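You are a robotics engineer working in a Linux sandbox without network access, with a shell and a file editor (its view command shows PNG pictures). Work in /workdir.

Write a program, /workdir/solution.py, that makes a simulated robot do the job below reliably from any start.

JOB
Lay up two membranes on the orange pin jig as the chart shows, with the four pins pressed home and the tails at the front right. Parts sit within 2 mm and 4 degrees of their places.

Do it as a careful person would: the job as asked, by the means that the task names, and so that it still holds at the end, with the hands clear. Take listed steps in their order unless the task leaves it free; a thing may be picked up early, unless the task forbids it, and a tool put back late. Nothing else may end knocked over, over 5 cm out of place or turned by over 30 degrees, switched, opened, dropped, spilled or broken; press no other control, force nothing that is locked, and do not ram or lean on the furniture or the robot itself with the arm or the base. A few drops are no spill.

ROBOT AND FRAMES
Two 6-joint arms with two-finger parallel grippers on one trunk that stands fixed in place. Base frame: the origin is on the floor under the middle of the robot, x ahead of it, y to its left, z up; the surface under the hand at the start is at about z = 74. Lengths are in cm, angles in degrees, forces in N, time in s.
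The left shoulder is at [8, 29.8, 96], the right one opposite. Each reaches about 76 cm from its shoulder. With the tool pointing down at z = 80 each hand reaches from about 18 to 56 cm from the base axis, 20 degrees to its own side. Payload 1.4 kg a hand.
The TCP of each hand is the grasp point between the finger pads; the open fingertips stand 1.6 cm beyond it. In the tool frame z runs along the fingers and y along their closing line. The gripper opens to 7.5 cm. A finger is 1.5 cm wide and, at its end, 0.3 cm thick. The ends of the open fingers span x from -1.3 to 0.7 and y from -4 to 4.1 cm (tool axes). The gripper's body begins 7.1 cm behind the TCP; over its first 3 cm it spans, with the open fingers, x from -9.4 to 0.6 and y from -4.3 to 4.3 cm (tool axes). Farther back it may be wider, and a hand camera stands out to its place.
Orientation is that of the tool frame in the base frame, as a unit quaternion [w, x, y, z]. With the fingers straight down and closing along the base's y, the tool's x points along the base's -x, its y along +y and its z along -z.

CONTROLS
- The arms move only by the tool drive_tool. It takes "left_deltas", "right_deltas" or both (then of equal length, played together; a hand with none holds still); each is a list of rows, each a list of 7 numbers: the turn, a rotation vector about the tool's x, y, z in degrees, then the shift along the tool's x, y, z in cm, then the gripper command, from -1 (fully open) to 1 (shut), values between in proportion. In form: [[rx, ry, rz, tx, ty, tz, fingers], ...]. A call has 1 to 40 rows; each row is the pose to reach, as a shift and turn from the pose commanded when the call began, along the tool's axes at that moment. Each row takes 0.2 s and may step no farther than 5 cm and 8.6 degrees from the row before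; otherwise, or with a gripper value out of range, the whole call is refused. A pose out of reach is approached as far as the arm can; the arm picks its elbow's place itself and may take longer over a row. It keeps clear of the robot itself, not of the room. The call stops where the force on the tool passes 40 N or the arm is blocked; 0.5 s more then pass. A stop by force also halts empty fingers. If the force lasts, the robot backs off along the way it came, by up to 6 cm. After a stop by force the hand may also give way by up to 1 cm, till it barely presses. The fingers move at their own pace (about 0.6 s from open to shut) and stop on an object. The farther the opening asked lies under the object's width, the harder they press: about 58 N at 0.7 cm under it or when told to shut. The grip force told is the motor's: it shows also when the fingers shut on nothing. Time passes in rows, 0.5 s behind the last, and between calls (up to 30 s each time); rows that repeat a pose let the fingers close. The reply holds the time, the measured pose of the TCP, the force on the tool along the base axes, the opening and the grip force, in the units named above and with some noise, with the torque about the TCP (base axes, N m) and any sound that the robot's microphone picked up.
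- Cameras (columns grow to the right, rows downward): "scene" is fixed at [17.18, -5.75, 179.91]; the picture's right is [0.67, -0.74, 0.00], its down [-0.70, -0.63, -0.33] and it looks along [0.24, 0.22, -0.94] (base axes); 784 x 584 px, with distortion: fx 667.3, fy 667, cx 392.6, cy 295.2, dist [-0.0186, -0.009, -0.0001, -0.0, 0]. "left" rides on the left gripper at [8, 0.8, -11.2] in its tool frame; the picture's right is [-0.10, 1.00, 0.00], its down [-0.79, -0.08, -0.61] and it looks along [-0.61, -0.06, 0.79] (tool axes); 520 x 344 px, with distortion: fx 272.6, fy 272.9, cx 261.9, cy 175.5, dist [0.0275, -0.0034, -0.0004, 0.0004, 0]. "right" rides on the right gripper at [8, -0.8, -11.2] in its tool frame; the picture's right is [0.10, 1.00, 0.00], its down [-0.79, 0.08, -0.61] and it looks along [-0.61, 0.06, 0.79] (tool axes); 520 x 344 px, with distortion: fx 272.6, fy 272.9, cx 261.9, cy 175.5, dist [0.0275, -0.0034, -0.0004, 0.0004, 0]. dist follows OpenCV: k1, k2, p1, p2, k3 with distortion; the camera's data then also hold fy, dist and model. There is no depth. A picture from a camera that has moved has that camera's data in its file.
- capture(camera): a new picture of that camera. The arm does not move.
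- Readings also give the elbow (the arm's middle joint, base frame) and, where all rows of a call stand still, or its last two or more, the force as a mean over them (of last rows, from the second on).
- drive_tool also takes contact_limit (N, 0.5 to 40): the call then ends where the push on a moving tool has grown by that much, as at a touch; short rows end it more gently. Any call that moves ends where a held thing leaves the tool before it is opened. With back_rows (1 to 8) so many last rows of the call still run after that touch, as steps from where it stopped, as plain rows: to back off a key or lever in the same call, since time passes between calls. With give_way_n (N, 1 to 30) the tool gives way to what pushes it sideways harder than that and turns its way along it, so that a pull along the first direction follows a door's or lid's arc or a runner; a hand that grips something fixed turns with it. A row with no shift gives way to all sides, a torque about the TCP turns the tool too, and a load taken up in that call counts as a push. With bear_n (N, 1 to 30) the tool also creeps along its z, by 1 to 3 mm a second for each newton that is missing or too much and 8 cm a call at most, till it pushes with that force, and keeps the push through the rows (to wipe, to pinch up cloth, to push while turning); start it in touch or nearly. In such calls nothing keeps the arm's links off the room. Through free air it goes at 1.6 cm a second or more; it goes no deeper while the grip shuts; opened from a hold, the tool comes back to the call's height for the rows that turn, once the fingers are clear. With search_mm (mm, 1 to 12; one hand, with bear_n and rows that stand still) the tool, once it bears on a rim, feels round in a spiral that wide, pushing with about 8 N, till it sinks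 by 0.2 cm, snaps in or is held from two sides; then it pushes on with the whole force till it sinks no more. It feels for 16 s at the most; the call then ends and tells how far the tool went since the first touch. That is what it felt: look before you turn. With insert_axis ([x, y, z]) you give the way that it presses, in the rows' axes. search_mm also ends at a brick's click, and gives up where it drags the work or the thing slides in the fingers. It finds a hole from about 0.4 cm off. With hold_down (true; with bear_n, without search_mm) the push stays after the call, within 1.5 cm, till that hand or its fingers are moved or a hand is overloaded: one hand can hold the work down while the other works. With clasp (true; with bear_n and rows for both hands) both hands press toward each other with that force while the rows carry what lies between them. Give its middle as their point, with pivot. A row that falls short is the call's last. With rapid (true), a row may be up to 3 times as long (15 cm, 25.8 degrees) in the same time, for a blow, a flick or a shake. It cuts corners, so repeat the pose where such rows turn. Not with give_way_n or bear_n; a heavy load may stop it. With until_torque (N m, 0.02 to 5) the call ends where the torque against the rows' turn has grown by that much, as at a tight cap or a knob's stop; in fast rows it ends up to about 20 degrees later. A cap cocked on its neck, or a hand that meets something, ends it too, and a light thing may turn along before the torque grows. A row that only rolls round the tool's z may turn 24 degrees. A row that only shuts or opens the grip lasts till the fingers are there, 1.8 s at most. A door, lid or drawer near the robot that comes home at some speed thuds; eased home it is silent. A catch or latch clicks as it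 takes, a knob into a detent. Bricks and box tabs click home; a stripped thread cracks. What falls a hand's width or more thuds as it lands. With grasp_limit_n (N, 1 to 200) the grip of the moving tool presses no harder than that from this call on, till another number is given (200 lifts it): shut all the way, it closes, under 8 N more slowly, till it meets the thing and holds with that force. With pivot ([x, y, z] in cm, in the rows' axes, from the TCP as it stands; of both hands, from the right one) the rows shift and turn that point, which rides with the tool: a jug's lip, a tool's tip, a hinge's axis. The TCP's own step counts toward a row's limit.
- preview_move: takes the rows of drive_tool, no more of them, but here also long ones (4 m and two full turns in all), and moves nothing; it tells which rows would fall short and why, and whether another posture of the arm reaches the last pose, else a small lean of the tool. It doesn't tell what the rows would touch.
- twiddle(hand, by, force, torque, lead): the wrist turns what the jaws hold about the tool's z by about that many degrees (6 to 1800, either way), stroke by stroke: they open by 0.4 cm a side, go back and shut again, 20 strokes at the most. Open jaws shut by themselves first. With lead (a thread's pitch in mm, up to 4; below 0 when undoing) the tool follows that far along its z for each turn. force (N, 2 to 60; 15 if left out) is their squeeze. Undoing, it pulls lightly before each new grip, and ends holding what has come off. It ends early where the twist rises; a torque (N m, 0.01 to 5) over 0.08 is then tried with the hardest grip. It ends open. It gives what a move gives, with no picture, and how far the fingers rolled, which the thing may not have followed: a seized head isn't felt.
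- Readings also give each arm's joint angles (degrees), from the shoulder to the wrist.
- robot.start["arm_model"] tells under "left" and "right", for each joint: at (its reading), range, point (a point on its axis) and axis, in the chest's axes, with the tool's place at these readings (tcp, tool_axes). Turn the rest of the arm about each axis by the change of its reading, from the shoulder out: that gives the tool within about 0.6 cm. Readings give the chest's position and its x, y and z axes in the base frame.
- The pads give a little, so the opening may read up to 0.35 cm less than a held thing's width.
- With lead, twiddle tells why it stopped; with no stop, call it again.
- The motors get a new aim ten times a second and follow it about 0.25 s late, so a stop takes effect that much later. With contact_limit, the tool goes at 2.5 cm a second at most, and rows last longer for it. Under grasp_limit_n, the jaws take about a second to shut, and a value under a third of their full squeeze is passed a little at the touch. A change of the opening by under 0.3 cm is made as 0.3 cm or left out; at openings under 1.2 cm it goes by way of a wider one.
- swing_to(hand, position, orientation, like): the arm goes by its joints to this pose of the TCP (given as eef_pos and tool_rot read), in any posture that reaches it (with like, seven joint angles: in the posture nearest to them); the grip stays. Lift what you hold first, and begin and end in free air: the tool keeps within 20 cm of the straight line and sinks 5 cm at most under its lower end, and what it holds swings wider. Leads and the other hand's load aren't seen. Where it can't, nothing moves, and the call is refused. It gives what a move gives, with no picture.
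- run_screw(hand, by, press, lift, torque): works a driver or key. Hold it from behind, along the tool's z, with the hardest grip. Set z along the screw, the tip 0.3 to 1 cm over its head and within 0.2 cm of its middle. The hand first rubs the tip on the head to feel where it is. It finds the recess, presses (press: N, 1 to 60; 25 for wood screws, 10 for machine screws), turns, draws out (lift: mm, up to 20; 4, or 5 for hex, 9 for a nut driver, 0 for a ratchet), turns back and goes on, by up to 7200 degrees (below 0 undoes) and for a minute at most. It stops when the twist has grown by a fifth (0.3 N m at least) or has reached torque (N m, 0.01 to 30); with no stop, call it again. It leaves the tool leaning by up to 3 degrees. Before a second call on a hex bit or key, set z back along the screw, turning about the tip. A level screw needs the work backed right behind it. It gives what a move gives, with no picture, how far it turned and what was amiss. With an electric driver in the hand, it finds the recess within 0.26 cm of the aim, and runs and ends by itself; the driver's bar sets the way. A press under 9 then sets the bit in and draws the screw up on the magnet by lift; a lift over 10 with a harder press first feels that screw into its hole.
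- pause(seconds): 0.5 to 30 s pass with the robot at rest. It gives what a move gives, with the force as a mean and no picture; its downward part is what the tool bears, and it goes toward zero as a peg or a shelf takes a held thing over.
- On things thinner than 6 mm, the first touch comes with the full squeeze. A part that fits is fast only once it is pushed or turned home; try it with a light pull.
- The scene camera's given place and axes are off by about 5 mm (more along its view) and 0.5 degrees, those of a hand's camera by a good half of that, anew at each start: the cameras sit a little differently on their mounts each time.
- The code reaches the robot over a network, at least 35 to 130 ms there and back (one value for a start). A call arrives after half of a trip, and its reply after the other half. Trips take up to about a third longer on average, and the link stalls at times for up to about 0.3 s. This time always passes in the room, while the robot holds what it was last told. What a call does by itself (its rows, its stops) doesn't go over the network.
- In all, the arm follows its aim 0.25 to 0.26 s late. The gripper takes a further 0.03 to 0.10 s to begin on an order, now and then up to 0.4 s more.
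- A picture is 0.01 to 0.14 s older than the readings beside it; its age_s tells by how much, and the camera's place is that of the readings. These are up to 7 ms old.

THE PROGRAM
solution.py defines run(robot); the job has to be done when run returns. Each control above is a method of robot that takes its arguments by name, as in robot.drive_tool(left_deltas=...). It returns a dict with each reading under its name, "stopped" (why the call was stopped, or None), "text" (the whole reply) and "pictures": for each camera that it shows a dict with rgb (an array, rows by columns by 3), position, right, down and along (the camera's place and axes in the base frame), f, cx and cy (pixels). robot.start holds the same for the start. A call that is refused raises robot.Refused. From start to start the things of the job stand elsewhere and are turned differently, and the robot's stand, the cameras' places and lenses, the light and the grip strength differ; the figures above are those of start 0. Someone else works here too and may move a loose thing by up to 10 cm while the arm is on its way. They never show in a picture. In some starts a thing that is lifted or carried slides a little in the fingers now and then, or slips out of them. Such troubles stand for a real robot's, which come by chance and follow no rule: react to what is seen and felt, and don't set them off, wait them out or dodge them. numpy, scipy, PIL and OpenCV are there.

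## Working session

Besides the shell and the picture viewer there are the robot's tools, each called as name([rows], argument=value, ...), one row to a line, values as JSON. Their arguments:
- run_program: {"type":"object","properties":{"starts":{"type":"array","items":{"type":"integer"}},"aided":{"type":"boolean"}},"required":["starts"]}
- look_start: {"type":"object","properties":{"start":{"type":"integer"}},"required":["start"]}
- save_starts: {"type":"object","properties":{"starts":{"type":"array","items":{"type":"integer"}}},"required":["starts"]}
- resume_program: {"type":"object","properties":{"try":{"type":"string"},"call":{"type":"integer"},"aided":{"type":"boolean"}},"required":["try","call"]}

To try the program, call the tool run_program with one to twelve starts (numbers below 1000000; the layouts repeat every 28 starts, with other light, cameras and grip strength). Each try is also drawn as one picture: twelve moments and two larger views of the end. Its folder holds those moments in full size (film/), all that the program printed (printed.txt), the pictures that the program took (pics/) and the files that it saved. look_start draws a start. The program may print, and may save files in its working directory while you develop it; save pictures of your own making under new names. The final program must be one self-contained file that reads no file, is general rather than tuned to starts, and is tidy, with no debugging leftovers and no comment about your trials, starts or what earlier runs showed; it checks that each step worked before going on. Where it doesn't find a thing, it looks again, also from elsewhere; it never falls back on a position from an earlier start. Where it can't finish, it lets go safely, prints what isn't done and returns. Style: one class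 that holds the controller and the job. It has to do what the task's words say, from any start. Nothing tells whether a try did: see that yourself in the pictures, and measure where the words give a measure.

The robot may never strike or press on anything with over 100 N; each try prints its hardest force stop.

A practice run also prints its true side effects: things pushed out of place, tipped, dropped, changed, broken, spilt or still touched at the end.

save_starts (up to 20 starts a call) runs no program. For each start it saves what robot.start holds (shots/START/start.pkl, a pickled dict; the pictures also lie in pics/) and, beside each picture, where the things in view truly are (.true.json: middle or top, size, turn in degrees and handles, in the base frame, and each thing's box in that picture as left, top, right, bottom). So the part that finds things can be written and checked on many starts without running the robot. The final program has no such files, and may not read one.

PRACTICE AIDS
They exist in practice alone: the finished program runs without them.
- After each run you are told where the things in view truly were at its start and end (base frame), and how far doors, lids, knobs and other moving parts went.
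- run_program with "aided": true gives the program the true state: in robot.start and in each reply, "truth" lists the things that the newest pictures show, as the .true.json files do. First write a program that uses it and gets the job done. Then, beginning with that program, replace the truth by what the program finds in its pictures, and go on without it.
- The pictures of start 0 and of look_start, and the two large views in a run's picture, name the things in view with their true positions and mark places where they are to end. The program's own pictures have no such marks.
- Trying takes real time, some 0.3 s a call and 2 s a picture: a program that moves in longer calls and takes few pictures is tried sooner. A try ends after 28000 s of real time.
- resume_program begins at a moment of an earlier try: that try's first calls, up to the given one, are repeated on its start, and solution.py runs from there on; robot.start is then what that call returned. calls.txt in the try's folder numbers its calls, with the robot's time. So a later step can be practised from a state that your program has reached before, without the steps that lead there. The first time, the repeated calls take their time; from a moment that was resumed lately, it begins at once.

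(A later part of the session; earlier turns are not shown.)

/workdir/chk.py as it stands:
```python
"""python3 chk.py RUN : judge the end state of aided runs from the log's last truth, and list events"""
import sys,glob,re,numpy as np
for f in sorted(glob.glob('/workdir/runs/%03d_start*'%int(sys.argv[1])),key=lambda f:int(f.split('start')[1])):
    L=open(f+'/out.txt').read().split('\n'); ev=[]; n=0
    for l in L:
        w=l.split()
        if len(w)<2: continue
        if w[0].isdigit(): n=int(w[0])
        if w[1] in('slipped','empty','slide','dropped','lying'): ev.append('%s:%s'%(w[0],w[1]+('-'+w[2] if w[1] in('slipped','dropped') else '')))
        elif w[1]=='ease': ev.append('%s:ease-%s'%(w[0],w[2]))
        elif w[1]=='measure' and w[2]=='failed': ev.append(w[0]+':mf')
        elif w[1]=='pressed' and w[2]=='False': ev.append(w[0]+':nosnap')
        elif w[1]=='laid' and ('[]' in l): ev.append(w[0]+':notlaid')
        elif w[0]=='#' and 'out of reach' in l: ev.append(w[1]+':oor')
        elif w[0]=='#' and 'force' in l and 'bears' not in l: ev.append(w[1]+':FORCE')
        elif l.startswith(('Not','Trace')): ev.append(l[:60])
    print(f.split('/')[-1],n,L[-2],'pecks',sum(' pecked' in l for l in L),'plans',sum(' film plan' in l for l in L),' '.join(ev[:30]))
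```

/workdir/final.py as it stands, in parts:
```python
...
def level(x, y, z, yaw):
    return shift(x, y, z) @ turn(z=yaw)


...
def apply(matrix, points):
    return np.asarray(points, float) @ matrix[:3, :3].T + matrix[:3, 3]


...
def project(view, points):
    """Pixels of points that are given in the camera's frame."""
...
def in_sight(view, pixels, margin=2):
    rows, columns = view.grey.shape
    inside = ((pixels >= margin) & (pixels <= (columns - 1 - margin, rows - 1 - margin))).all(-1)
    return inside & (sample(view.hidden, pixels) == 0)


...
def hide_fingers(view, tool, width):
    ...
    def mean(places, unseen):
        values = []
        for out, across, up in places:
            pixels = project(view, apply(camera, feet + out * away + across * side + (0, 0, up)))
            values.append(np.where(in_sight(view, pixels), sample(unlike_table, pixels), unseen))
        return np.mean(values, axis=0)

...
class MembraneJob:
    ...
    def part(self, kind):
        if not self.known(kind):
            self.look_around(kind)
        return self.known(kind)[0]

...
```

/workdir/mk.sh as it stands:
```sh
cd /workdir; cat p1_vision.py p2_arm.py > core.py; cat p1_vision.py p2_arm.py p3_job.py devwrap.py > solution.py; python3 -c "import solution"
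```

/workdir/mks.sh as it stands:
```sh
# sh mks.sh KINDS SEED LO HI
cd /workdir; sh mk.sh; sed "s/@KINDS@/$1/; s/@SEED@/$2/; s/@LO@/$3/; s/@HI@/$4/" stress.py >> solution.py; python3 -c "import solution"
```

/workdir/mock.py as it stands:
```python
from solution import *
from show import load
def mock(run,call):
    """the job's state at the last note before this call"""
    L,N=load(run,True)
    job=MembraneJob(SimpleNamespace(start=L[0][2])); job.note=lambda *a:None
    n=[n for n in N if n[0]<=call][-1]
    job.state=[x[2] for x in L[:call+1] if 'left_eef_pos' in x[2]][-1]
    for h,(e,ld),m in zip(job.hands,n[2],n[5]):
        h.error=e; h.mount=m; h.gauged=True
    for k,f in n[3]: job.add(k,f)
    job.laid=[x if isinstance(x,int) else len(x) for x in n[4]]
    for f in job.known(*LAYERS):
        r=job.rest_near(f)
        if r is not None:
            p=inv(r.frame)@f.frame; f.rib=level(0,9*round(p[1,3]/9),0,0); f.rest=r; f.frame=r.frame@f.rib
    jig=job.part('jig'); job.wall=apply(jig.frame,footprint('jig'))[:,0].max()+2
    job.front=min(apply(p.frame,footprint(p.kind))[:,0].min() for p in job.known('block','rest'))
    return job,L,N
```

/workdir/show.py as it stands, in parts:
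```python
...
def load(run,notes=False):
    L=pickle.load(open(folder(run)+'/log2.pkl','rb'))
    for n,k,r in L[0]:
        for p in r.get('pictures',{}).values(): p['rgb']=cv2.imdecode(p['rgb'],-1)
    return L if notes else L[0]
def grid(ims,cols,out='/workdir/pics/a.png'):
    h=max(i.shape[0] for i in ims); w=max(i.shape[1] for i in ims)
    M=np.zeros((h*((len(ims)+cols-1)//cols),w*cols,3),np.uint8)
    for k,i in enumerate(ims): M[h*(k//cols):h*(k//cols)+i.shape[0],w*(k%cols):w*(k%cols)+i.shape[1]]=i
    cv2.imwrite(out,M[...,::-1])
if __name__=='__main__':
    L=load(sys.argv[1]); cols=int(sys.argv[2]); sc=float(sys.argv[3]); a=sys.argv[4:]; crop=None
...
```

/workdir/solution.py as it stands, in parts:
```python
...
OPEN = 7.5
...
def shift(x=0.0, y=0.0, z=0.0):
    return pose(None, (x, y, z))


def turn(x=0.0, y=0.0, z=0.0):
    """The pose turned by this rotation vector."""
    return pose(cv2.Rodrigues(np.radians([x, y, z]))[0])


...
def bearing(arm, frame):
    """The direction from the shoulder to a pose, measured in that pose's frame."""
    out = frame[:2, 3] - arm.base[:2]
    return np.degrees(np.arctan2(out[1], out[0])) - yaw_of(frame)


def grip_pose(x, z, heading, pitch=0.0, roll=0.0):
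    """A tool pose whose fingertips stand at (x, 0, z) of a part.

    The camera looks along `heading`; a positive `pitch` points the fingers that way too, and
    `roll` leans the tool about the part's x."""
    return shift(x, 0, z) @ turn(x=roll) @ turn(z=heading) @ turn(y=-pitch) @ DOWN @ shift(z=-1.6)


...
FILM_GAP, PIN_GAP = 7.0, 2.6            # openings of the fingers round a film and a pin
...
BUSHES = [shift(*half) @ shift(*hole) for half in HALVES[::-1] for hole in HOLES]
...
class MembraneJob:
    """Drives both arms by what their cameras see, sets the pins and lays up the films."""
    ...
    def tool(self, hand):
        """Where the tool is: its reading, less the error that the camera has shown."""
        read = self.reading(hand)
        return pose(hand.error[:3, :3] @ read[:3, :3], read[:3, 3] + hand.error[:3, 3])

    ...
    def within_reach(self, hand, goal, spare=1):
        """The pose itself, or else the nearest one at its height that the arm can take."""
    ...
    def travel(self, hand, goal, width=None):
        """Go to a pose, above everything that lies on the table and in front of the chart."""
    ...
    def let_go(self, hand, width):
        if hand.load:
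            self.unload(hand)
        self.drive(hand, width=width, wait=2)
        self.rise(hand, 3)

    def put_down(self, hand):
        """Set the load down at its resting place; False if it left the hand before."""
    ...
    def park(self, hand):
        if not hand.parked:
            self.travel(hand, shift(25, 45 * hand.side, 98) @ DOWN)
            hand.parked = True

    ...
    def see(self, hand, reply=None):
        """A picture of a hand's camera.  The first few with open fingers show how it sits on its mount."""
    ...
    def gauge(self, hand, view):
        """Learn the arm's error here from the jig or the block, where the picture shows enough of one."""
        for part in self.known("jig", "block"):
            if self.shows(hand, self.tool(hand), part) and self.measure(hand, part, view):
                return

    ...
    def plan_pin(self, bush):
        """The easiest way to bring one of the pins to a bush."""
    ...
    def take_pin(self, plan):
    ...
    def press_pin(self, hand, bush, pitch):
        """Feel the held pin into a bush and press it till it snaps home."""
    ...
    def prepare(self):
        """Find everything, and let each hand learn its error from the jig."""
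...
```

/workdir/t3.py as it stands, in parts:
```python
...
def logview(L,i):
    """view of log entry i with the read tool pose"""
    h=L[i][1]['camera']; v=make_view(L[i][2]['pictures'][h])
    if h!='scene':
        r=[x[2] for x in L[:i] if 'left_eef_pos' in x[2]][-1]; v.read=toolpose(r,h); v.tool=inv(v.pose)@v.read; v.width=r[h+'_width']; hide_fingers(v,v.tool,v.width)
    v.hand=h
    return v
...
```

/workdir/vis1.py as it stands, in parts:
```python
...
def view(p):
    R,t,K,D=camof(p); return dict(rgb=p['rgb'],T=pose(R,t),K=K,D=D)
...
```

```bash
cd /workdir; python3 show.py 27_12 2 1.5 35 45 69 116; python3 - <<'E'
from show import load
L=load('27_12')
for i in (45,69,116):
    while L[i][0]!='capture': i+=1
    T=L[i][2]['truth']; T=T['things'] if isinstance(T,dict) else T
    print(i,[t for t in T if 'register' in t['name']][:4])
E
```

```text
45 [{'name': 'register pin', 'centre': [55.7, 11.1, 75.6], 'size': [0.8, 0.8, 3.0], 'yaw': -104.0, 'tilt': 90, 'foot_top_z': [75.1, 76.1]}, {'name': 'register pin', 'centre': [54.1, 13.0, 80.5], 'size': [0.8, 0.8, 3.0], 'yaw': -77.0, 'tilt': 0, 'foot_top_z': [79.0, 82.0]}, {'name': 'register pin', 'centre': [31.1, 0.4, 75.7], 'size': [0.8, 0.8, 3.0], 'yaw': -94.0, 'tilt': 0, 'foot_top_z': [74.2, 77.2]}, {'name': 'register pin', 'centre': [30.9, -3.0, 75.7], 'size': [0.8, 0.8, 3.0], 'yaw': -94.0, 'tilt': 0, 'foot_top_z': [74.2, 77.2]}]
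72 [{'name': 'register pin', 'centre': [55.7, 11.0, 75.6], 'size': [0.8, 0.8, 3.0], 'yaw': -100.0, 'tilt': 90, 'foot_top_z': [75.1, 76.1]}, {'name': 'register pin', 'centre': [54.0, 13.1, 75.7], 'size': [0.8, 0.8, 3.0], 'yaw': -77.0, 'tilt': 1, 'foot_top_z': [74.2, 77.2]}, {'name': 'register pin', 'centre': [54.1, -2.6, 80.4], 'size': [0.8, 0.8, 3.0], 'yaw': -82.0, 'tilt': 0, 'foot_top_z': [78.9, 81.9]}, {'name': 'register pin', 'centre': [30.9, -2.9, 75.7], 'size': [0.8, 0.8, 3.0], 'yaw': -94.0, 'tilt': 0, 'foot_top_z': [74.2, 77.2]}]
116 [{'name': 'register pin', 'centre': [55.7, 11.0, 75.6], 'size': [0.8, 0.8, 3.0], 'yaw': -100.0, 'tilt': 90, 'foot_top_z': [75.1, 76.1]}, {'name': 'register pin', 'centre': [54.0, 13.1, 75.7], 'size': [0.8, 0.8, 3.0], 'yaw': -77.0, 'tilt': 0, 'foot_top_z': [74.2, 77.2]}, {'name': 'register pin', 'centre': [54.0, -2.7, 75.7], 'size': [0.8, 0.8, 3.0], 'yaw': -83.0, 'tilt': 0, 'foot_top_z': [74.2, 77.2]}, {'name': 'register pin', 'centre': [45.6, 13.1, 75.7], 'size': [0.8, 0.8, 3.0], 'yaw': -107.0, 'tilt': 0, 'foot_top_z': [74.2, 77.2]}]
```

View /workdir/pics/a.png

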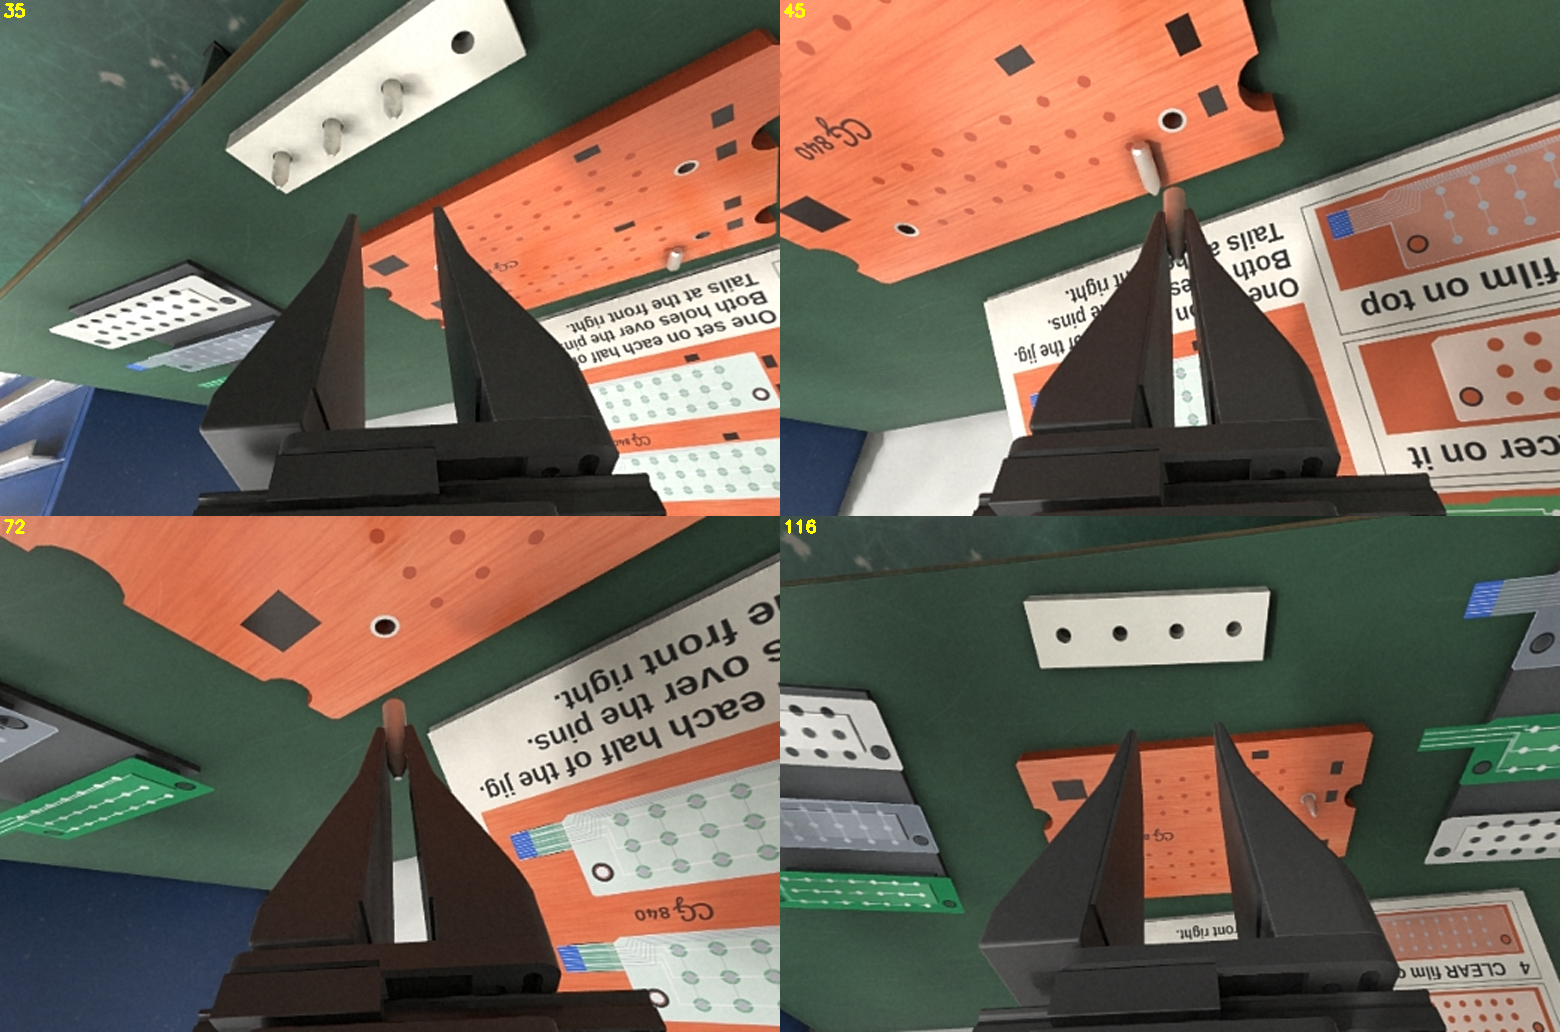

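```bash
cd /workdir; cat > exp3.py <<'E'

def _pins(r):
    T=r.get('truth'); T=T['things'] if isinstance(T,dict) else T or []
    return [t for t in T if t['name']=='register pin']
def _run(self):
    self.prepare()
    for h in self.hands: self.park(h)
    self.robot.capture(camera='scene')
    for index in range(4):
        self.pins=[]; self.done=set()
        plan=self.plan_pin(BUSHES[index])
        if plan is None: break
        hand=plan.hand
        self.take_pin(plan)
        if not hand.load: continue
        if self.press_pin(hand,BUSHES[index],plan.pitch):
            self.let_go(hand,PIN_GAP); self.note('SET'); continue
        if hand.load: self.put_down(hand); continue
        self.sockets=[s for s in self.sockets[:3-index]]
        at=self.tool(hand)[:3,3]
        self.see(hand)
        self.park(hand)
        r=self.robot.capture(camera='scene')
        P=[t for t in _pins(r)]
        self.note('TRUTH',at,[(t['centre'],t.get('tilt')) for t in P])
        P=[t for t in P if t.get('tilt',0)>20 or abs(t['centre'][2]-75.7)>0.1]
        if not P: continue
        t=min(P,key=lambda t:norm(np.array(t['centre'][:2])-at[:2]))
        place=shift(*t['centre']); above=place@turn(z=bearing(hand.arm,place))
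        for g in (shift(3)@grip_pose(0,12,0,0),grip_pose(0,6,30,0)):
            self.travel(hand,self.within_reach(hand,above@g,10),OPEN)
            self.gauge(hand,self.see(hand)); self.note('LOOK')
    for h in self.hands: self.park(h)
MembraneJob.run=_run
E
sh mks.sh '("pin",)' 0 2 16; cat exp3.py >> solution.py; python3 -c "import solution"
```

```text
(no output)
```

run_program(starts=[0,4,7,9,13,18], aided=true)

```text
start 0: the program ran to its end; ended at 128 s after 103 calls; force stops 0; side effects: none; picture: runs/034_start0/film.png
truly, at the start (base frame, cm): pin jig middle [48.5, 19.0, 74.6], turned -90.0 degrees; clear keypad film middle [38.9, 49.0, 76.0], turned -115.0 degrees; green keypad film middle [47.1, 45.2, 76.0], turned -115.0 degrees; white spacer film middle [56.0, 43.1, 76.0], turned -115.0 degrees; white spacer film middle [39.4, -14.5, 76.0], turned -80.0 degrees; clear keypad film middle [48.6, -14.8, 76.0], turned -80.0 degrees; green keypad film middle [57.5, -13.2, 76.0], turned -80.0 degrees; register pin middle [31.4, 26.9, 75.7], turned -90.0 degrees; register pin middle [31.4, 23.5, 75.7], turned -90.0 degrees; register pin middle [31.4, 20.1, 75.7], turned -90.0 degrees; register pin middle [31.4, 16.7, 75.7], turned -90.0 degrees; pin block middle [31.4, 21.8, 74.6], turned -90.0 degrees; film rest middle [47.9, 46.9, 75.0], turned -115.0 degrees; film rest middle [48.3, -12.9, 75.0], turned -80.0 degrees
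truly, at the end (base frame, cm): pin jig middle [48.5, 19.0, 74.6], turned -90.0 degrees; clear keypad film middle [38.9, 49.0, 76.0], turned -115.0 degrees; green keypad film middle [47.1, 45.2, 76.0], turned -115.0 degrees; white spacer film middle [56.0, 43.1, 76.0], turned -115.0 degrees; white spacer film middle [39.4, -14.5, 76.0], turned -80.0 degrees; clear keypad film middle [48.6, -14.8, 76.0], turned -80.0 degrees; green keypad film middle [57.5, -13.2, 76.0], turned -80.0 degrees; register pin middle [52.0, 28.0, 75.6], turned -68.0 degrees; register pin middle [36.2, 18.7, 74.4], turned -177.0 degrees; register pin middle [45.6, 28.2, 75.6], turned -139.0 degrees; register pin middle [42.5, 12.6, 76.7], turned -111.0 degrees; film rest middle [47.9, 46.9, 75.0], turned -115.0 degrees; pin block middle [31.4, 21.9, 74.6], turned -90.0 degrees; digital scale tare button middle [56.2, -70.5, 97.9], slid to -0.0 (shut 0.0, open 0.2); digital scale middle [64.8, -65.0, 96.9], turned -90.0 degrees
truly, parts that move: digital scale tare button slides from 0 (shut) to 2 (open) mm: -0 at the start, -0 to -0 on the way, -0 at the end

start 4: the program ran to its end; ended at 184 s after 105 calls; force stops 0; side effects: none; picture: runs/034_start4/film.png
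truly, at the start (base frame, cm): pin jig middle [38.5, 19.0, 74.6], turned -90.0 degrees; clear keypad film middle [24.3, 49.3, 76.0], turned -107.0 degrees; green keypad film middle [32.9, 46.7, 76.0], turned -107.0 degrees; white spacer film middle [42.1, 45.9, 76.0], turned -107.0 degrees; white spacer film middle [33.4, -5.7, 76.0], turned -90.0 degrees; clear keypad film middle [42.4, -7.6, 76.0], turned -90.0 degrees; green keypad film middle [51.4, -7.5, 76.0], turned -90.0 degrees; register pin middle [23.8, 12.6, 75.7], turned -87.0 degrees; register pin middle [24.0, 9.2, 75.7], turned -87.0 degrees; register pin middle [24.2, 5.9, 75.7], turned -87.0 degrees; register pin middle [24.4, 2.5, 75.7], turned -87.0 degrees; pin block middle [24.1, 7.5, 74.6], turned -87.0 degrees; film rest middle [42.4, -5.7, 75.0], turned -90.0 degrees; film rest middle [33.5, 48.5, 75.0], turned -107.0 degrees; lay-up chart middle [66.3, 14.9, 87.3], turned -89.0 degrees
truly, at the end (base frame, cm): pin jig middle [38.5, 19.0, 74.6], turned -90.0 degrees; clear keypad film middle [24.3, 49.3, 76.0], turned -107.0 degrees; green keypad film middle [32.9, 46.7, 76.0], turned -107.0 degrees; white spacer film middle [42.1, 45.9, 76.0], turned -107.0 degrees; white spacer film middle [33.4, -5.7, 76.0], turned -90.0 degrees; clear keypad film middle [42.4, -7.6, 76.0], turned -90.0 degrees; green keypad film middle [51.4, -7.5, 76.0], turned -90.0 degrees; register pin middle [23.8, 12.5, 75.7], turned -101.0 degrees; register pin middle [27.8, 18.7, 74.4], turned -91.0 degrees; register pin middle [24.2, 5.8, 75.7], turned -87.0 degrees; register pin middle [34.2, 15.2, 76.7], turned -52.0 degrees; film rest middle [33.5, 48.5, 75.0], turned -107.0 degrees; digital scale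 tare button middle [46.2, -70.5, 97.9], slid to -0.0 (shut 0.0, open 0.2); digital scale middle [54.8, -65.0, 96.9], turned -90.0 degrees; pin block middle [24.1, 7.5, 74.6], turned -87.0 degrees; top tool chest drawer middle [46.5, -80.0, 86.3], slid to 0.0 (shut 0.0, open 37.5)
truly, parts that move: digital scale tare button slides from 0 (shut) to 2 (open) mm: -0 at the start, -0 to -0 on the way, -0 at the end; top tool chest drawer slides from 0 (shut) to 375 (open) mm: 0 at the start, 0 to 0 on the way, 0 at the end

start 7: the program ran to its end; ended at 177 s after 142 calls; force stops 0; side effects: none; picture: runs/034_start7/film.png
truly, at the start (base frame, cm): pin jig middle [48.5, 9.0, 74.6], turned -90.0 degrees; clear keypad film middle [34.6, 42.4, 76.0], turned -118.0 degrees; green keypad film middle [42.5, 38.1, 76.0], turned -118.0 degrees; white spacer film middle [51.3, 35.5, 76.0], turned -118.0 degrees; white spacer film middle [36.9, -19.1, 76.0], turned -92.0 degrees; clear keypad film middle [45.8, -21.3, 76.0], turned -92.0 degrees; green keypad film middle [54.8, -21.7, 76.0], turned -92.0 degrees; register pin middle [33.3, 16.1, 75.7], turned -102.0 degrees; register pin middle [32.6, 12.8, 75.7], turned -102.0 degrees; register pin middle [31.9, 9.4, 75.7], turned -102.0 degrees; register pin middle [31.3, 6.1, 75.7], turned -102.0 degrees; pin block middle [32.3, 11.1, 74.6], turned -102.0 degrees; film rest middle [45.9, -19.4, 75.0], turned -92.0 degrees; film rest middle [43.4, 39.8, 75.0], turned -118.0 degrees; lay-up chart middle [72.6, 11.0, 87.3], turned -82.0 degrees
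truly, at the end (base frame, cm): pin jig middle [48.4, 9.0, 74.6], turned -89.0 degrees; clear keypad film middle [34.6, 42.4, 76.0], turned -118.0 degrees; green keypad film middle [42.5, 38.1, 76.0], turned -118.0 degrees; white spacer film middle [51.3, 35.5, 76.0], turned -118.0 degrees; white spacer film middle [36.9, -19.1, 76.0], turned -92.0 degrees; clear keypad film middle [45.8, -21.3, 76.0], turned -92.0 degrees; green keypad film middle [54.8, -21.7, 76.0], turned -92.0 degrees; register pin middle [49.6, 17.2, 75.6], turned -99.0 degrees; register pin middle [54.8, 1.6, 75.6], turned -127.0 degrees; register pin middle [45.9, 2.7, 76.7], turned -113.0 degrees; register pin middle [46.6, 17.8, 75.6], turned -104.0 degrees; film rest middle [43.4, 39.8, 75.0], turned -118.0 degrees; pin block middle [32.3, 11.2, 74.6], turned -102.0 degrees; film rest middle [45.9, -19.4, 75.0], turned -92.0 degrees

start 9: the program ran to its end; ended at 152 s after 89 calls; force stops 0; side effects: none; picture: runs/034_start9/film.png
truly, at the start (base frame, cm): pin jig middle [51.5, 10.2, 74.6], turned -80.0 degrees; clear keypad film middle [38.5, 37.1, 76.0], turned -86.0 degrees; green keypad film middle [47.5, 37.7, 76.0], turned -86.0 degrees; white spacer film middle [56.4, 40.2, 76.0], turned -86.0 degrees; white spacer film middle [39.1, -19.0, 76.0], turned -87.0 degrees; clear keypad film middle [48.1, -20.4, 76.0], turned -87.0 degrees; green keypad film middle [57.1, -19.9, 76.0], turned -87.0 degrees; register pin middle [35.5, 5.4, 75.7], turned -92.0 degrees; register pin middle [35.4, 2.0, 75.7], turned -92.0 degrees; register pin middle [35.3, -1.4, 75.7], turned -92.0 degrees; register pin middle [35.2, -4.8, 75.7], turned -92.0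 degrees; pin block middle [35.4, 0.3, 74.6], turned -92.0 degrees; film rest middle [48.0, -18.5, 75.0], turned -87.0 degrees; film rest middle [47.4, 39.6, 75.0], turned -86.0 degrees; lay-up chart middle [76.1, 13.5, 87.3], turned -89.0 degrees
truly, at the end (base frame, cm): pin jig middle [51.5, 10.2, 74.6], turned -80.0 degrees; clear keypad film middle [38.5, 37.1, 76.0], turned -86.0 degrees; green keypad film middle [47.5, 37.7, 76.0], turned -86.0 degrees; white spacer film middle [39.1, -19.0, 76.0], turned -87.0 degrees; clear keypad film middle [48.1, -20.4, 76.0], turned -87.0 degrees; green keypad film middle [57.1, -19.9, 76.0], turned -87.0 degrees; register pin middle [35.5, 5.4, 75.7], turned -93.0 degrees; register pin middle [39.3, 1.8, 74.4], turned -103.0 degrees; register pin middle [44.0, 12.7, 76.7], turned -101.0 degrees; register pin middle [49.5, 0.3, 75.6], turned 44.0 degrees; film rest middle [47.4, 39.6, 75.0], turned -86.0 degrees; film rest middle [48.0, -18.5, 75.0], turned -87.0 degrees

start 13: the program ran to its end; ended at 166 s after 113 calls; force stops 0; side effects: none; picture: runs/034_start13/film.png
truly, at the start (base frame, cm): pin jig middle [48.5, 4.0, 74.6], turned -90.0 degrees; clear keypad film middle [39.0, 32.7, 76.0], turned -75.0 degrees; green keypad film middle [47.7, 35.0, 76.0], turned -75.0 degrees; white spacer film middle [55.9, 39.2, 76.0], turned -75.0 degrees; white spacer film middle [35.2, -30.6, 76.0], turned -71.0 degrees; clear keypad film middle [44.4, -29.5, 76.0], turned -71.0 degrees; green keypad film middle [52.9, -26.6, 76.0], turned -71.0 degrees; register pin middle [32.8, 11.4, 75.7], turned -82.0 degrees; register pin middle [33.3, 8.1, 75.7], turned -82.0 degrees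; register pin middle [33.8, 4.7, 75.7], turned -82.0 degrees; register pin middle [34.2, 1.4, 75.7], turned -82.0 degrees; pin block middle [33.5, 6.4, 74.6], turned -82.0 degrees; film rest middle [43.7, -27.7, 75.0], turned -71.0 degrees; door lever middle [8.9, 72.2, 102.1], turned to -0.0 degrees (shut 0.0, open 40.0); film rest middle [47.2, 36.9, 75.0], turned -75.0 degrees
truly, at the end (base frame, cm): pin jig middle [48.5, 4.0, 74.6], turned -90.0 degrees; clear keypad film middle [39.0, 32.7, 76.0], turned -75.0 degrees; green keypad film middle [47.7, 35.0, 76.0], turned -75.0 degrees; white spacer film middle [55.9, 39.2, 76.0], turned -75.0 degrees; white spacer film middle [35.2, -30.6, 76.0], turned -71.0 degrees; clear keypad film middle [44.4, -29.5, 76.0], turned -71.0 degrees; green keypad film middle [52.9, -26.6, 76.0], turned -71.0 degrees; register pin middle [42.1, 12.5, 76.7], turned -106.0 degrees; register pin middle [52.9, 13.1, 75.6], turned -90.0 degrees; register pin middle [37.3, 0.7, 74.4], turned -146.0 degrees; register pin middle [40.0, -0.7, 76.7], turned -78.0 degrees; door lever middle [8.9, 72.2, 102.1], turned to -0.0 degrees (shut 0.0, open 40.0); film rest middle [47.2, 36.9, 75.0], turned -75.0 degrees; film rest middle [43.7, -27.7, 75.0], turned -71.0 degrees
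truly, parts that move: door lever turns from 0 (shut) to 40 (open) degrees: -0 at the start, -0 to -0 on the way, -0 at the end

start 18: the program ran to its end; ended at 180 s after 99 calls; force stops 0; side effects: none; picture: runs/034_start18/film.png
truly, at the start (base frame, cm): pin jig middle [43.5, 14.0, 74.6], turned -90.0 degrees; clear keypad film middle [34.4, 41.6, 76.0], turned -74.0 degrees; green keypad film middle [43.1, 44.0, 76.0], turned -74.0 degrees; white spacer film middle [51.2, 48.3, 76.0], turned -74.0 degrees; white spacer film middle [37.2, -11.0, 76.0], turned -102.0 degrees; clear keypad film middle [45.6, -14.8, 76.0], turned -102.0 degrees; green keypad film middle [54.4, -16.8, 76.0], turned -102.0 degrees; register pin middle [30.4, 18.9, 75.7], turned -102.0 degrees; register pin middle [29.7, 15.6, 75.7], turned -102.0 degrees; register pin middle [29.0, 12.2, 75.7], turned -102.0 degrees; register pin middle [28.3, 8.9, 75.7], turned -102.0 degrees; pin block middle [29.4, 13.9, 74.6], turned -102.0 degrees; film rest middle [46.0, -13.0, 75.0], turned -102.0 degrees; film rest middle [42.5, 45.9, 75.0], turned -74.0 degrees; lay-up chart middle [70.5, 21.7, 87.3], turned -90.0 degrees
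truly, at the end (base frame, cm): pin jig middle [43.5, 14.0, 74.6], turned -90.0 degrees; clear keypad film middle [34.4, 41.6, 76.0], turned -74.0 degrees; green keypad film middle [43.1, 44.0, 76.0], turned -74.0 degrees; white spacer film middle [51.2, 48.3, 76.0], turned -74.0 degrees; white spacer film middle [37.2, -11.0, 76.0], turned -102.0 degrees; clear keypad film middle [45.6, -14.8, 76.0], turned -102.0 degrees; green keypad film middle [54.4, -16.8, 76.0], turned -102.0 degrees; register pin middle [33.5, 20.2, 74.4], turned -148.0 degrees; register pin middle [40.4, 25.5, 75.6], turned -66.0 degrees; register pin middle [29.0, 12.5, 75.7], turned -101.0 degrees; register pin middle [28.3, 9.1, 75.7], turned -102.0 degrees; film rest middle [42.5, 45.9, 75.0], turned -74.0 degrees; pin block middle [29.4, 14.2, 74.6], turned -102.0 degrees; digital scale middle [59.8, -70.0, 96.9], turned -90.0 degrees
```

```bash
cd /workdir; python3 chk.py 34; grep -h -E 'TRUTH|dropped' runs/034*/out.txt | cut -c1-230 | tr -s ' '; python3 - <<'E'
from show import *
import glob
ims=[]
for s in (0,4,7,9,13,18):
    L,N=load('34_%d'%s,True)
    looks=[n[0] for n in N if n[1]=='LOOK']
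    for i in looks[-2:]:
        im=np.array(list(L[i][2]['pictures'].values())[0]['rgb']); cv2.putText(im,'%d:%d'%(s,i),(3,16),0,.55,(255,255,0),2); ims.append(im)
grid(ims,3)
E
```

```text
034_start0 101 cpu 17 pecks 0 plans 0 25:dropped-pin 26:slipped-pin 46:dropped-pin 47:slipped-pin 71:dropped-pin 72:slipped-pin 92:dropped-pin 93:slipped-pin
034_start4 102 cpu 64 pecks 0 plans 0 37:dropped-pin 38:slipped-pin 56:dropped-pin 57:slipped-pin 70:dropped-pin 71:slipped-pin 92:dropped-pin 93:slipped-pin
034_start7 140 cpu 24 pecks 8 plans 0 21:slipped-pin 45:dropped-pin 46:slipped-pin 72:dropped-pin 114:nosnap 131:dropped-pin 132:slipped-pin
034_start9 87 cpu 51 pecks 0 plans 0 30:dropped-pin 31:slipped-pin 53:dropped-pin 54:slipped-pin 78:dropped-pin 79:slipped-pin
034_start13 111 cpu 36 pecks 0 plans 0 36:dropped-pin 37:slipped-pin 57:dropped-pin 58:slipped-pin 80:dropped-pin 81:slipped-pin 102:dropped-pin 103:slipped-pin
034_start18 96 cpu 66 pecks 0 plans 0 37:dropped-pin 38:slipped-pin 58:dropped-pin 59:slipped-pin 76:dropped-pin 77:slipped-pin 95:dropped-pin 96:slipped-pin
25 dropped pin [52.83 27.49 76.44]
30 TRUTH [52.37 27.52 79.37] [([52.0, 28.0, 75.6], 90), ([31.4, 23.5, 75.7], 0), ([31.4, 20.1, 75.7], 0), ([31.4, 16.7, 75.7], 0)]
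46 dropped pin [36.68 20.29 78.75]
51 TRUTH [36.02 20.31 81.68] [([52.0, 28.0, 75.6], 90), ([36.2, 18.7, 74.4], 90), ([31.4, 20.1, 75.7], 0), ([31.4, 16.7, 75.7], 0)]
71 dropped pin [45.07 27.51 77.74]
76 TRUTH [44.63 27.45 80.74] [([52.0, 28.0, 75.6], 90), ([36.2, 18.7, 74.4], 90), ([45.6, 28.2, 75.6], 90), ([31.5, 16.8, 75.7], 0)]
92 dropped pin [42.28 12.46 78.88]
97 TRUTH [41.86 12.6 81.75] [([52.0, 28.0, 75.6], 90), ([36.2, 18.7, 74.4], 90), ([45.6, 28.2, 75.6], 90), ([42.5, 12.6, 76.7], 0)]
36 dropped pin [54.2 12.75 75.4 ]
41 TRUTH [53.62 12.99 78.5 ] [([32.8, 11.4, 75.7], 0), ([52.9, 13.1, 75.6], 89), ([33.8, 4.7, 75.7], 0), ([34.2, 1.4, 75.7], 0)]
57 dropped pin [37.98 2.67 78.92]
62 TRUTH [37.43 2.7 81.77] [([32.8, 11.5, 75.7], 0), ([52.9, 13.1, 75.6], 89), ([37.3, 0.7, 74.4], 90), ([34.2, 1.4, 75.7], 0)]
80 dropped pin [42.27 12.2 78.83]
85 TRUTH [42.14 12.21 81.94] [([42.1, 12.5, 76.7], 0), ([52.9, 13.1, 75.6], 89), ([37.3, 0.7, 74.4], 90), ([34.2, 1.4, 75.7], 0)]
102 dropped pin [40.23 -0.88 79.05]
107 TRUTH [40.01 -0.96 81.97] [([42.1, 12.5, 76.7], 0), ([52.9, 13.1, 75.6], 89), ([37.3, 0.7, 74.4], 90), ([40.0, -0.7, 76.7], 0)]
37 dropped pin [33.83 18.97 78.81]
42 TRUTH [33.54 19.08 81.84] [([33.5, 20.2, 74.4], 90), ([29.8, 15.8, 75.7], 0), ([29.1, 12.4, 75.7], 0), ([28.4, 9.1, 75.7], 0)]
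58 dropped pin [29.81 14.72 76.57]
76 dropped pin [41.02 22.51 75.62]
81 TRUTH [40.73 22.63 78.54] [([33.5, 20.2, 74.4], 90), ([40.4, 25.5, 75.6], 89), ([29.0, 12.4, 75.7], 0), ([28.4, 9.2, 75.7], 0)]
95 dropped pin [28.17 8.21 75.8 ]
37 dropped pin [34.05 14.69 78.91]
42 TRUTH [33.64 14.9 81.73] [([23.8, 12.6, 75.7], 0), ([24.0, 9.2, 75.7], 0), ([24.2, 5.8, 75.7], 0), ([34.2, 15.2, 76.7], 0)]
56 dropped pin [23.66 8.57 75.8 ]
70 dropped pin [29.64 18.24 78.69]
75 TRUTH [29.5 18.37 81.69] [([23.8, 12.6, 75.7], 0), ([27.8, 18.7, 74.4], 90), ([24.2, 5.8, 75.7], 0), ([34.2, 15.2, 76.7], 0)]
92 dropped pin [23.46 11.91 78.69]
97 TRUTH [23.35 12.25 81.79] [([23.8, 12.5, 75.7], 0), ([27.8, 18.7, 74.4], 90), ([24.2, 5.8, 75.7], 0), ([34.2, 15.2, 76.7], 0)]
25 TRUTH [50.98 19.26 82.03] [([47.5, 17.5, 76.7], 0), ([32.7, 12.9, 75.7], 0), ([32.0, 9.5, 75.7], 3), ([31.3, 6.3, 75.7], 0)]
45 dropped pin [54.86 3.16 75.58]
50 TRUTH [54.12 3.57 78.46] [([47.5, 17.5, 76.7], 0), ([54.9, 1.5, 75.6], 89), ([32.0, 9.6, 75.7], 0), ([31.3, 6.3, 75.7], 0)]
72 dropped pin [46.63 19.51 75.55]
131 dropped pin [46.51 3.5 77.74]
136 TRUTH [46.22 3.69 80.78] [([49.6, 17.2, 75.6], 90), ([54.8, 1.6, 75.6], 89), ([45.9, 2.7, 76.7], 0), ([46.6, 17.8, 75.6], 89)]
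30 dropped pin [37.22 -1.71 78.9 ]
35 TRUTH [36.49 -1.66 81.77] [([35.5, 5.4, 75.7], 0), ([39.3, 1.8, 74.4], 90), ([35.3, -1.4, 75.7], 0), ([35.2, -4.8, 75.7], 0)]
53 dropped pin [43.35 9.27 78.83]
58 TRUTH [42.98 9.33 81.9 ] [([35.5, 5.5, 75.7], 0), ([39.3, 1.8, 74.4], 90), ([44.0, 12.7, 76.7], 0), ([35.1, -4.7, 75.7], 0)]
78 dropped pin [49.28 -0.71 75.45]
83 TRUTH [48.9 -0.41 78.37] [([35.5, 5.4, 75.7], 0), ([39.3, 1.8, 74.4], 90), ([44.0, 12.7, 76.7], 0), ([49.5, 0.3, 75.6], 90)]
```

View /workdir/pics/a.png

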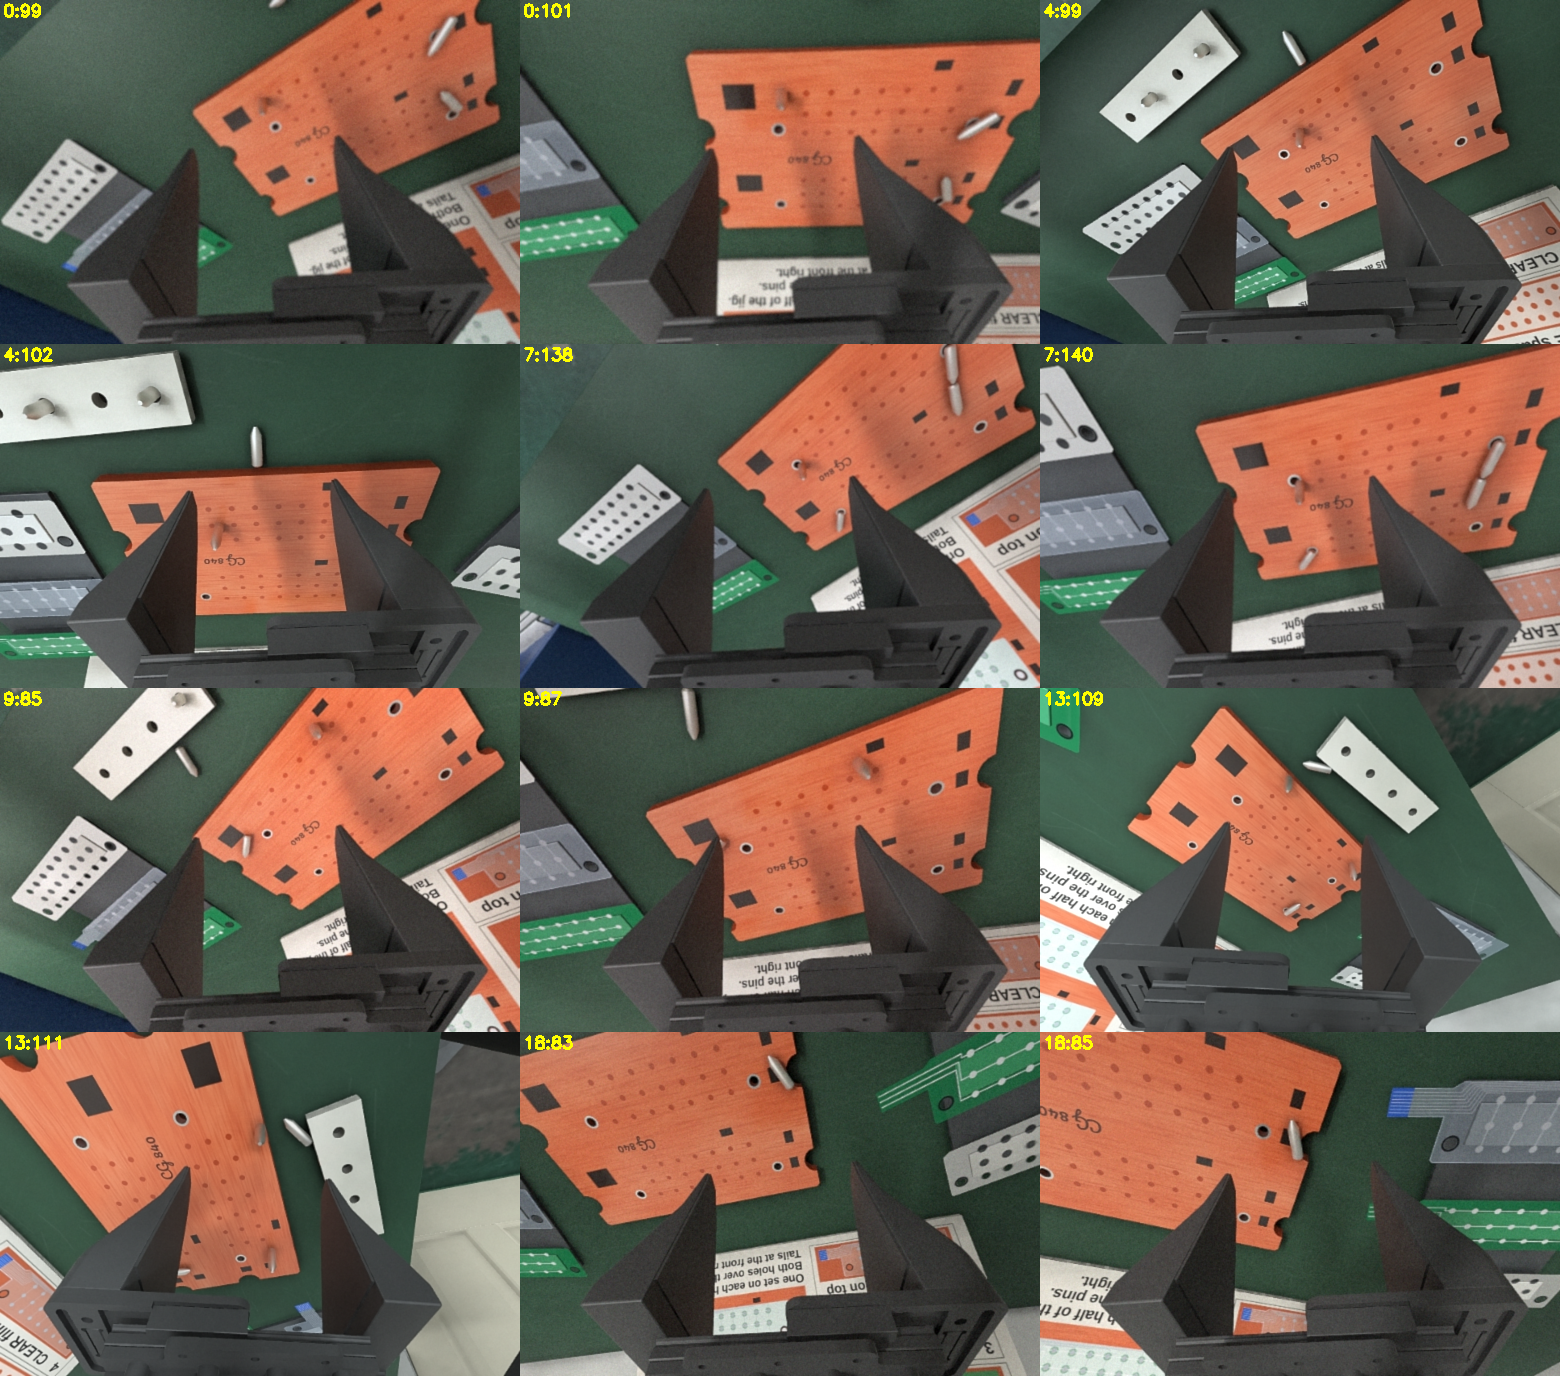

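```bash
cd /workdir; sh mk.sh; cat > t32.py <<'E'
from mock import *
from t3 import logview,corrected
from show import grid
import sys,time
def unlike_ground(view):
    speckle = np.indices(view.grey.shape).sum(0)[..., None] % 2 * 255        # leaves a median as it is
    ground = cv2.medianBlur(np.uint8(np.where(view.hidden[..., None], speckle, view.rgb)), 61)
    change = np.log((cv2.GaussianBlur(view.rgb, (0, 0), 0.7) + 10) / (ground + np.float32(10)))
    light = change.mean(2)
    hue = norm(change - light[..., None], axis=2)
    return np.clip(np.maximum(hue / 0.2, light / 0.5), 0, 1) * np.clip(2.5 + 4 * light, 0, 1)
if __name__=='__main__':
  ims=[]
  for run,i in (('34_0',101),('34_4',102),('34_7',140),('34_9',87),('34_13',111),('34_18',85)):
    job,L,N=mock(run,i); v=logview(L,i); h=job.hands[v.hand=='right']; v.tool=h.mount; v.pose=job.tool(h)@inv(v.tool)
    u=unlike_ground(v); u[v.hidden>0]=0.2
    ims+=[v.rgb.astype(np.uint8),np.uint8(u*255)[...,None].repeat(3,2)]
  grid(ims,4)
E
python3 t32.py
```

```text
(no output)
```

View /workdir/pics/a.png

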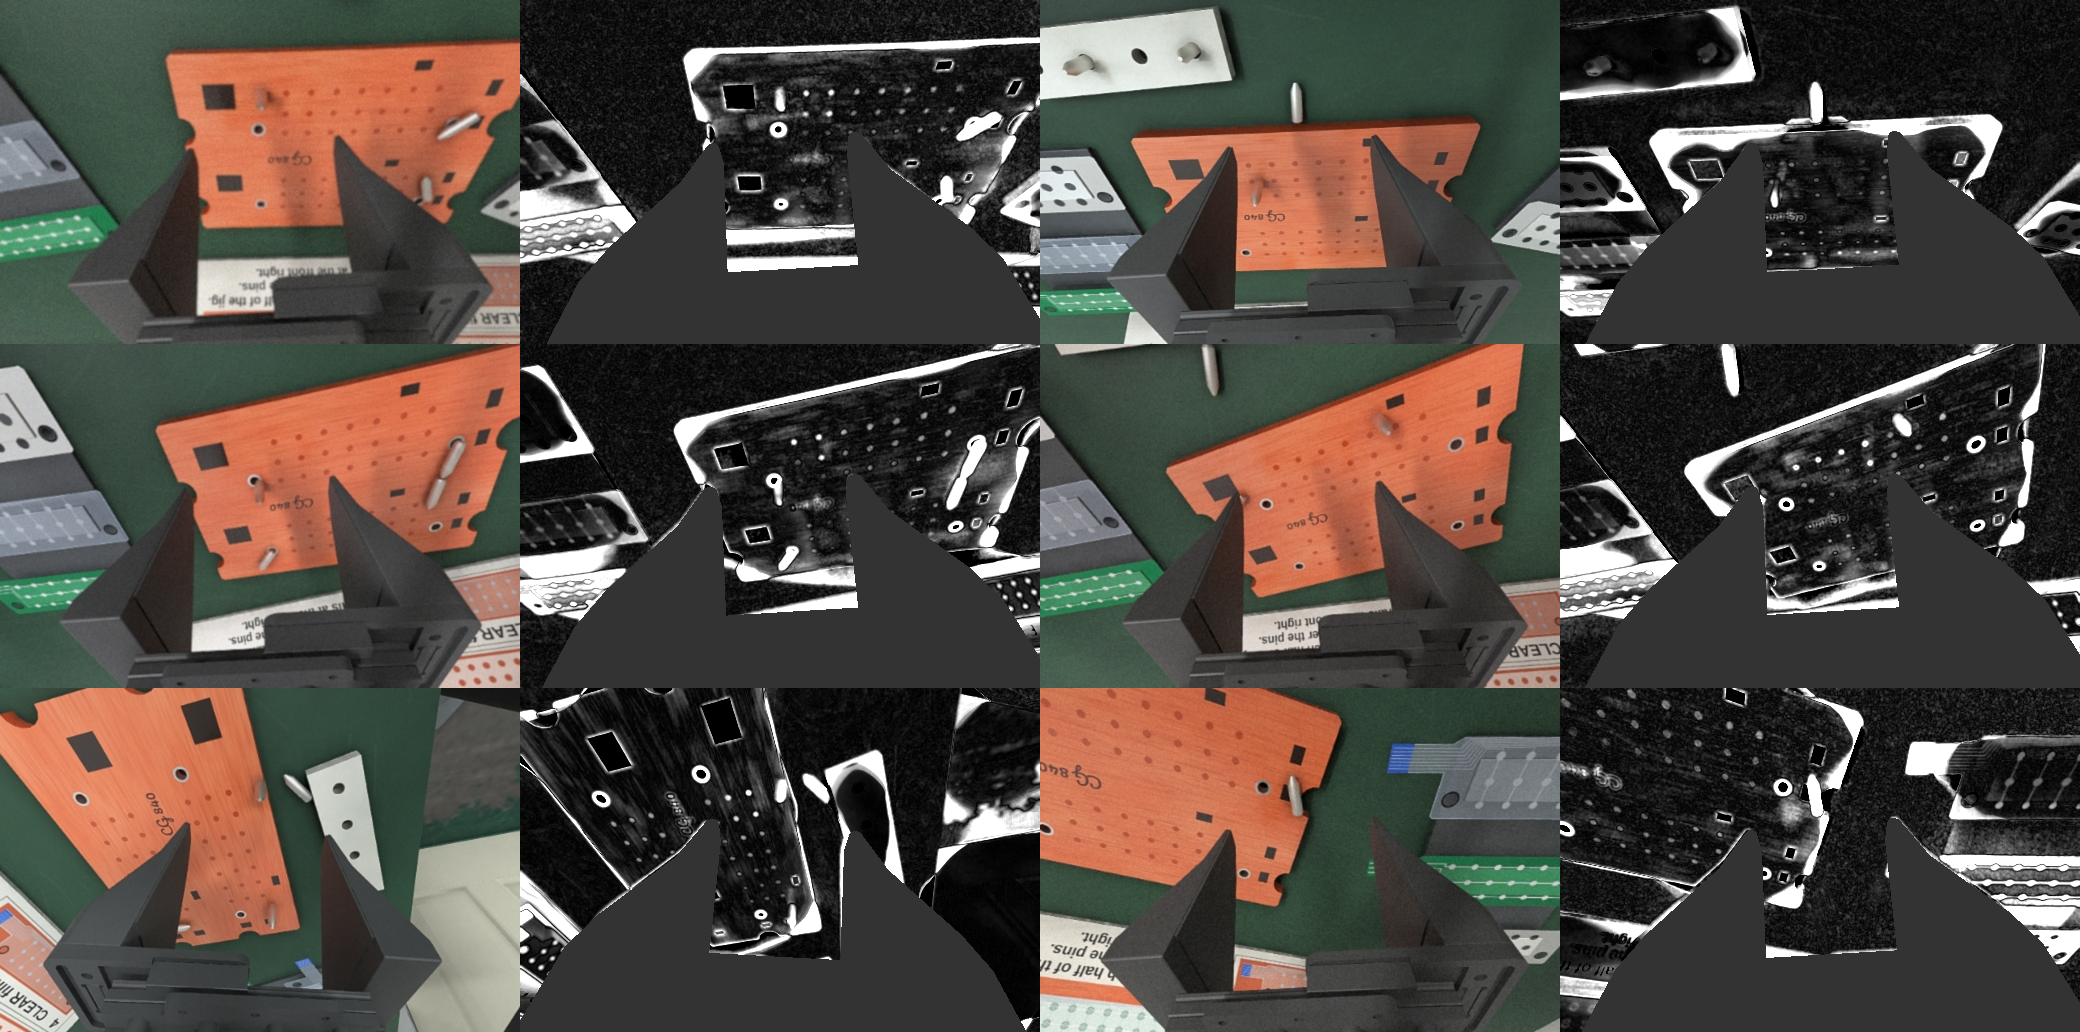

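```bash
cd /workdir; cat > t33.py <<'E'
from mock import *
from t3 import logview,corrected
from show import grid
import sys,time,glob
def pins(r):
    T=r.get('truth'); T=T['things'] if isinstance(T,dict) else T or []
    return [t for t in T if t['name']=='register pin']
def cases(run):
  for f in sorted(glob.glob('runs/%03d_start*'%run)):
    r='%d_%s'%(run,f.split('start')[1]); L,N=load(r,True)
    for n in N:
        if n[1]=='LOOK':
            job,_,_=mock(r,n[0]); v=logview(L,n[0]); h=job.hands[v.hand=='right']; v.tool=h.mount; v.pose=job.tool(h)@inv(v.tool)
            v.hidden[:]=0; hide_fingers(v,v.tool,v.width)
            T=L[n[0]][2]['truth']; T=T['things'] if isinstance(T,dict) else T
            J=[t for t in T if t['name']=='pin jig']
            if not J: continue
            M=job.part('jig').frame@inv(level(*J[0]['centre'][:2],75.2,J[0]['yaw']))
            P=[(apply(M,t['centre']),t.get('tilt',0)) for t in pins(L[n[0]][2]) if t.get('tilt',0)>20 or abs(t['centre'][2]-75.7)>0.1]
            yield r,n[0],[(p.kind,p.frame) for p in job.parts],v,P
if __name__=='__main__':
  C=list(cases(34)); import pickle; pickle.dump(C,open('t33.pkl','wb')); ims=[]
  for r,i,parts,v,P in C:
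    for c,t in P:
        u=project(v,apply(inv(v.pose),[c]))
        if t<20 and in_sight(v,u,25)[0]:
            x,y=u[0].astype(int); im=v.rgb[y-25:y+25,x-25:x+25]
            lg=np.log(cv2.GaussianBlur(im,(0,0),0.7)+10); a=lg[...,1]-lg[...,0]; b=lg[...,2]-lg[...,0]
            row=[im]+[np.clip((q-np.median(q))/0.3*128+128,0,255)[...,None].repeat(3,2) for q in (a,b)]
            ims.append(cv2.resize(np.hstack(row).astype(np.uint8),None,fx=3,fy=3,interpolation=cv2.INTER_CUBIC))
  print(len(C),len(ims)); grid(ims[:24],4)
E
python3 t33.py
```

```text
38 24
```

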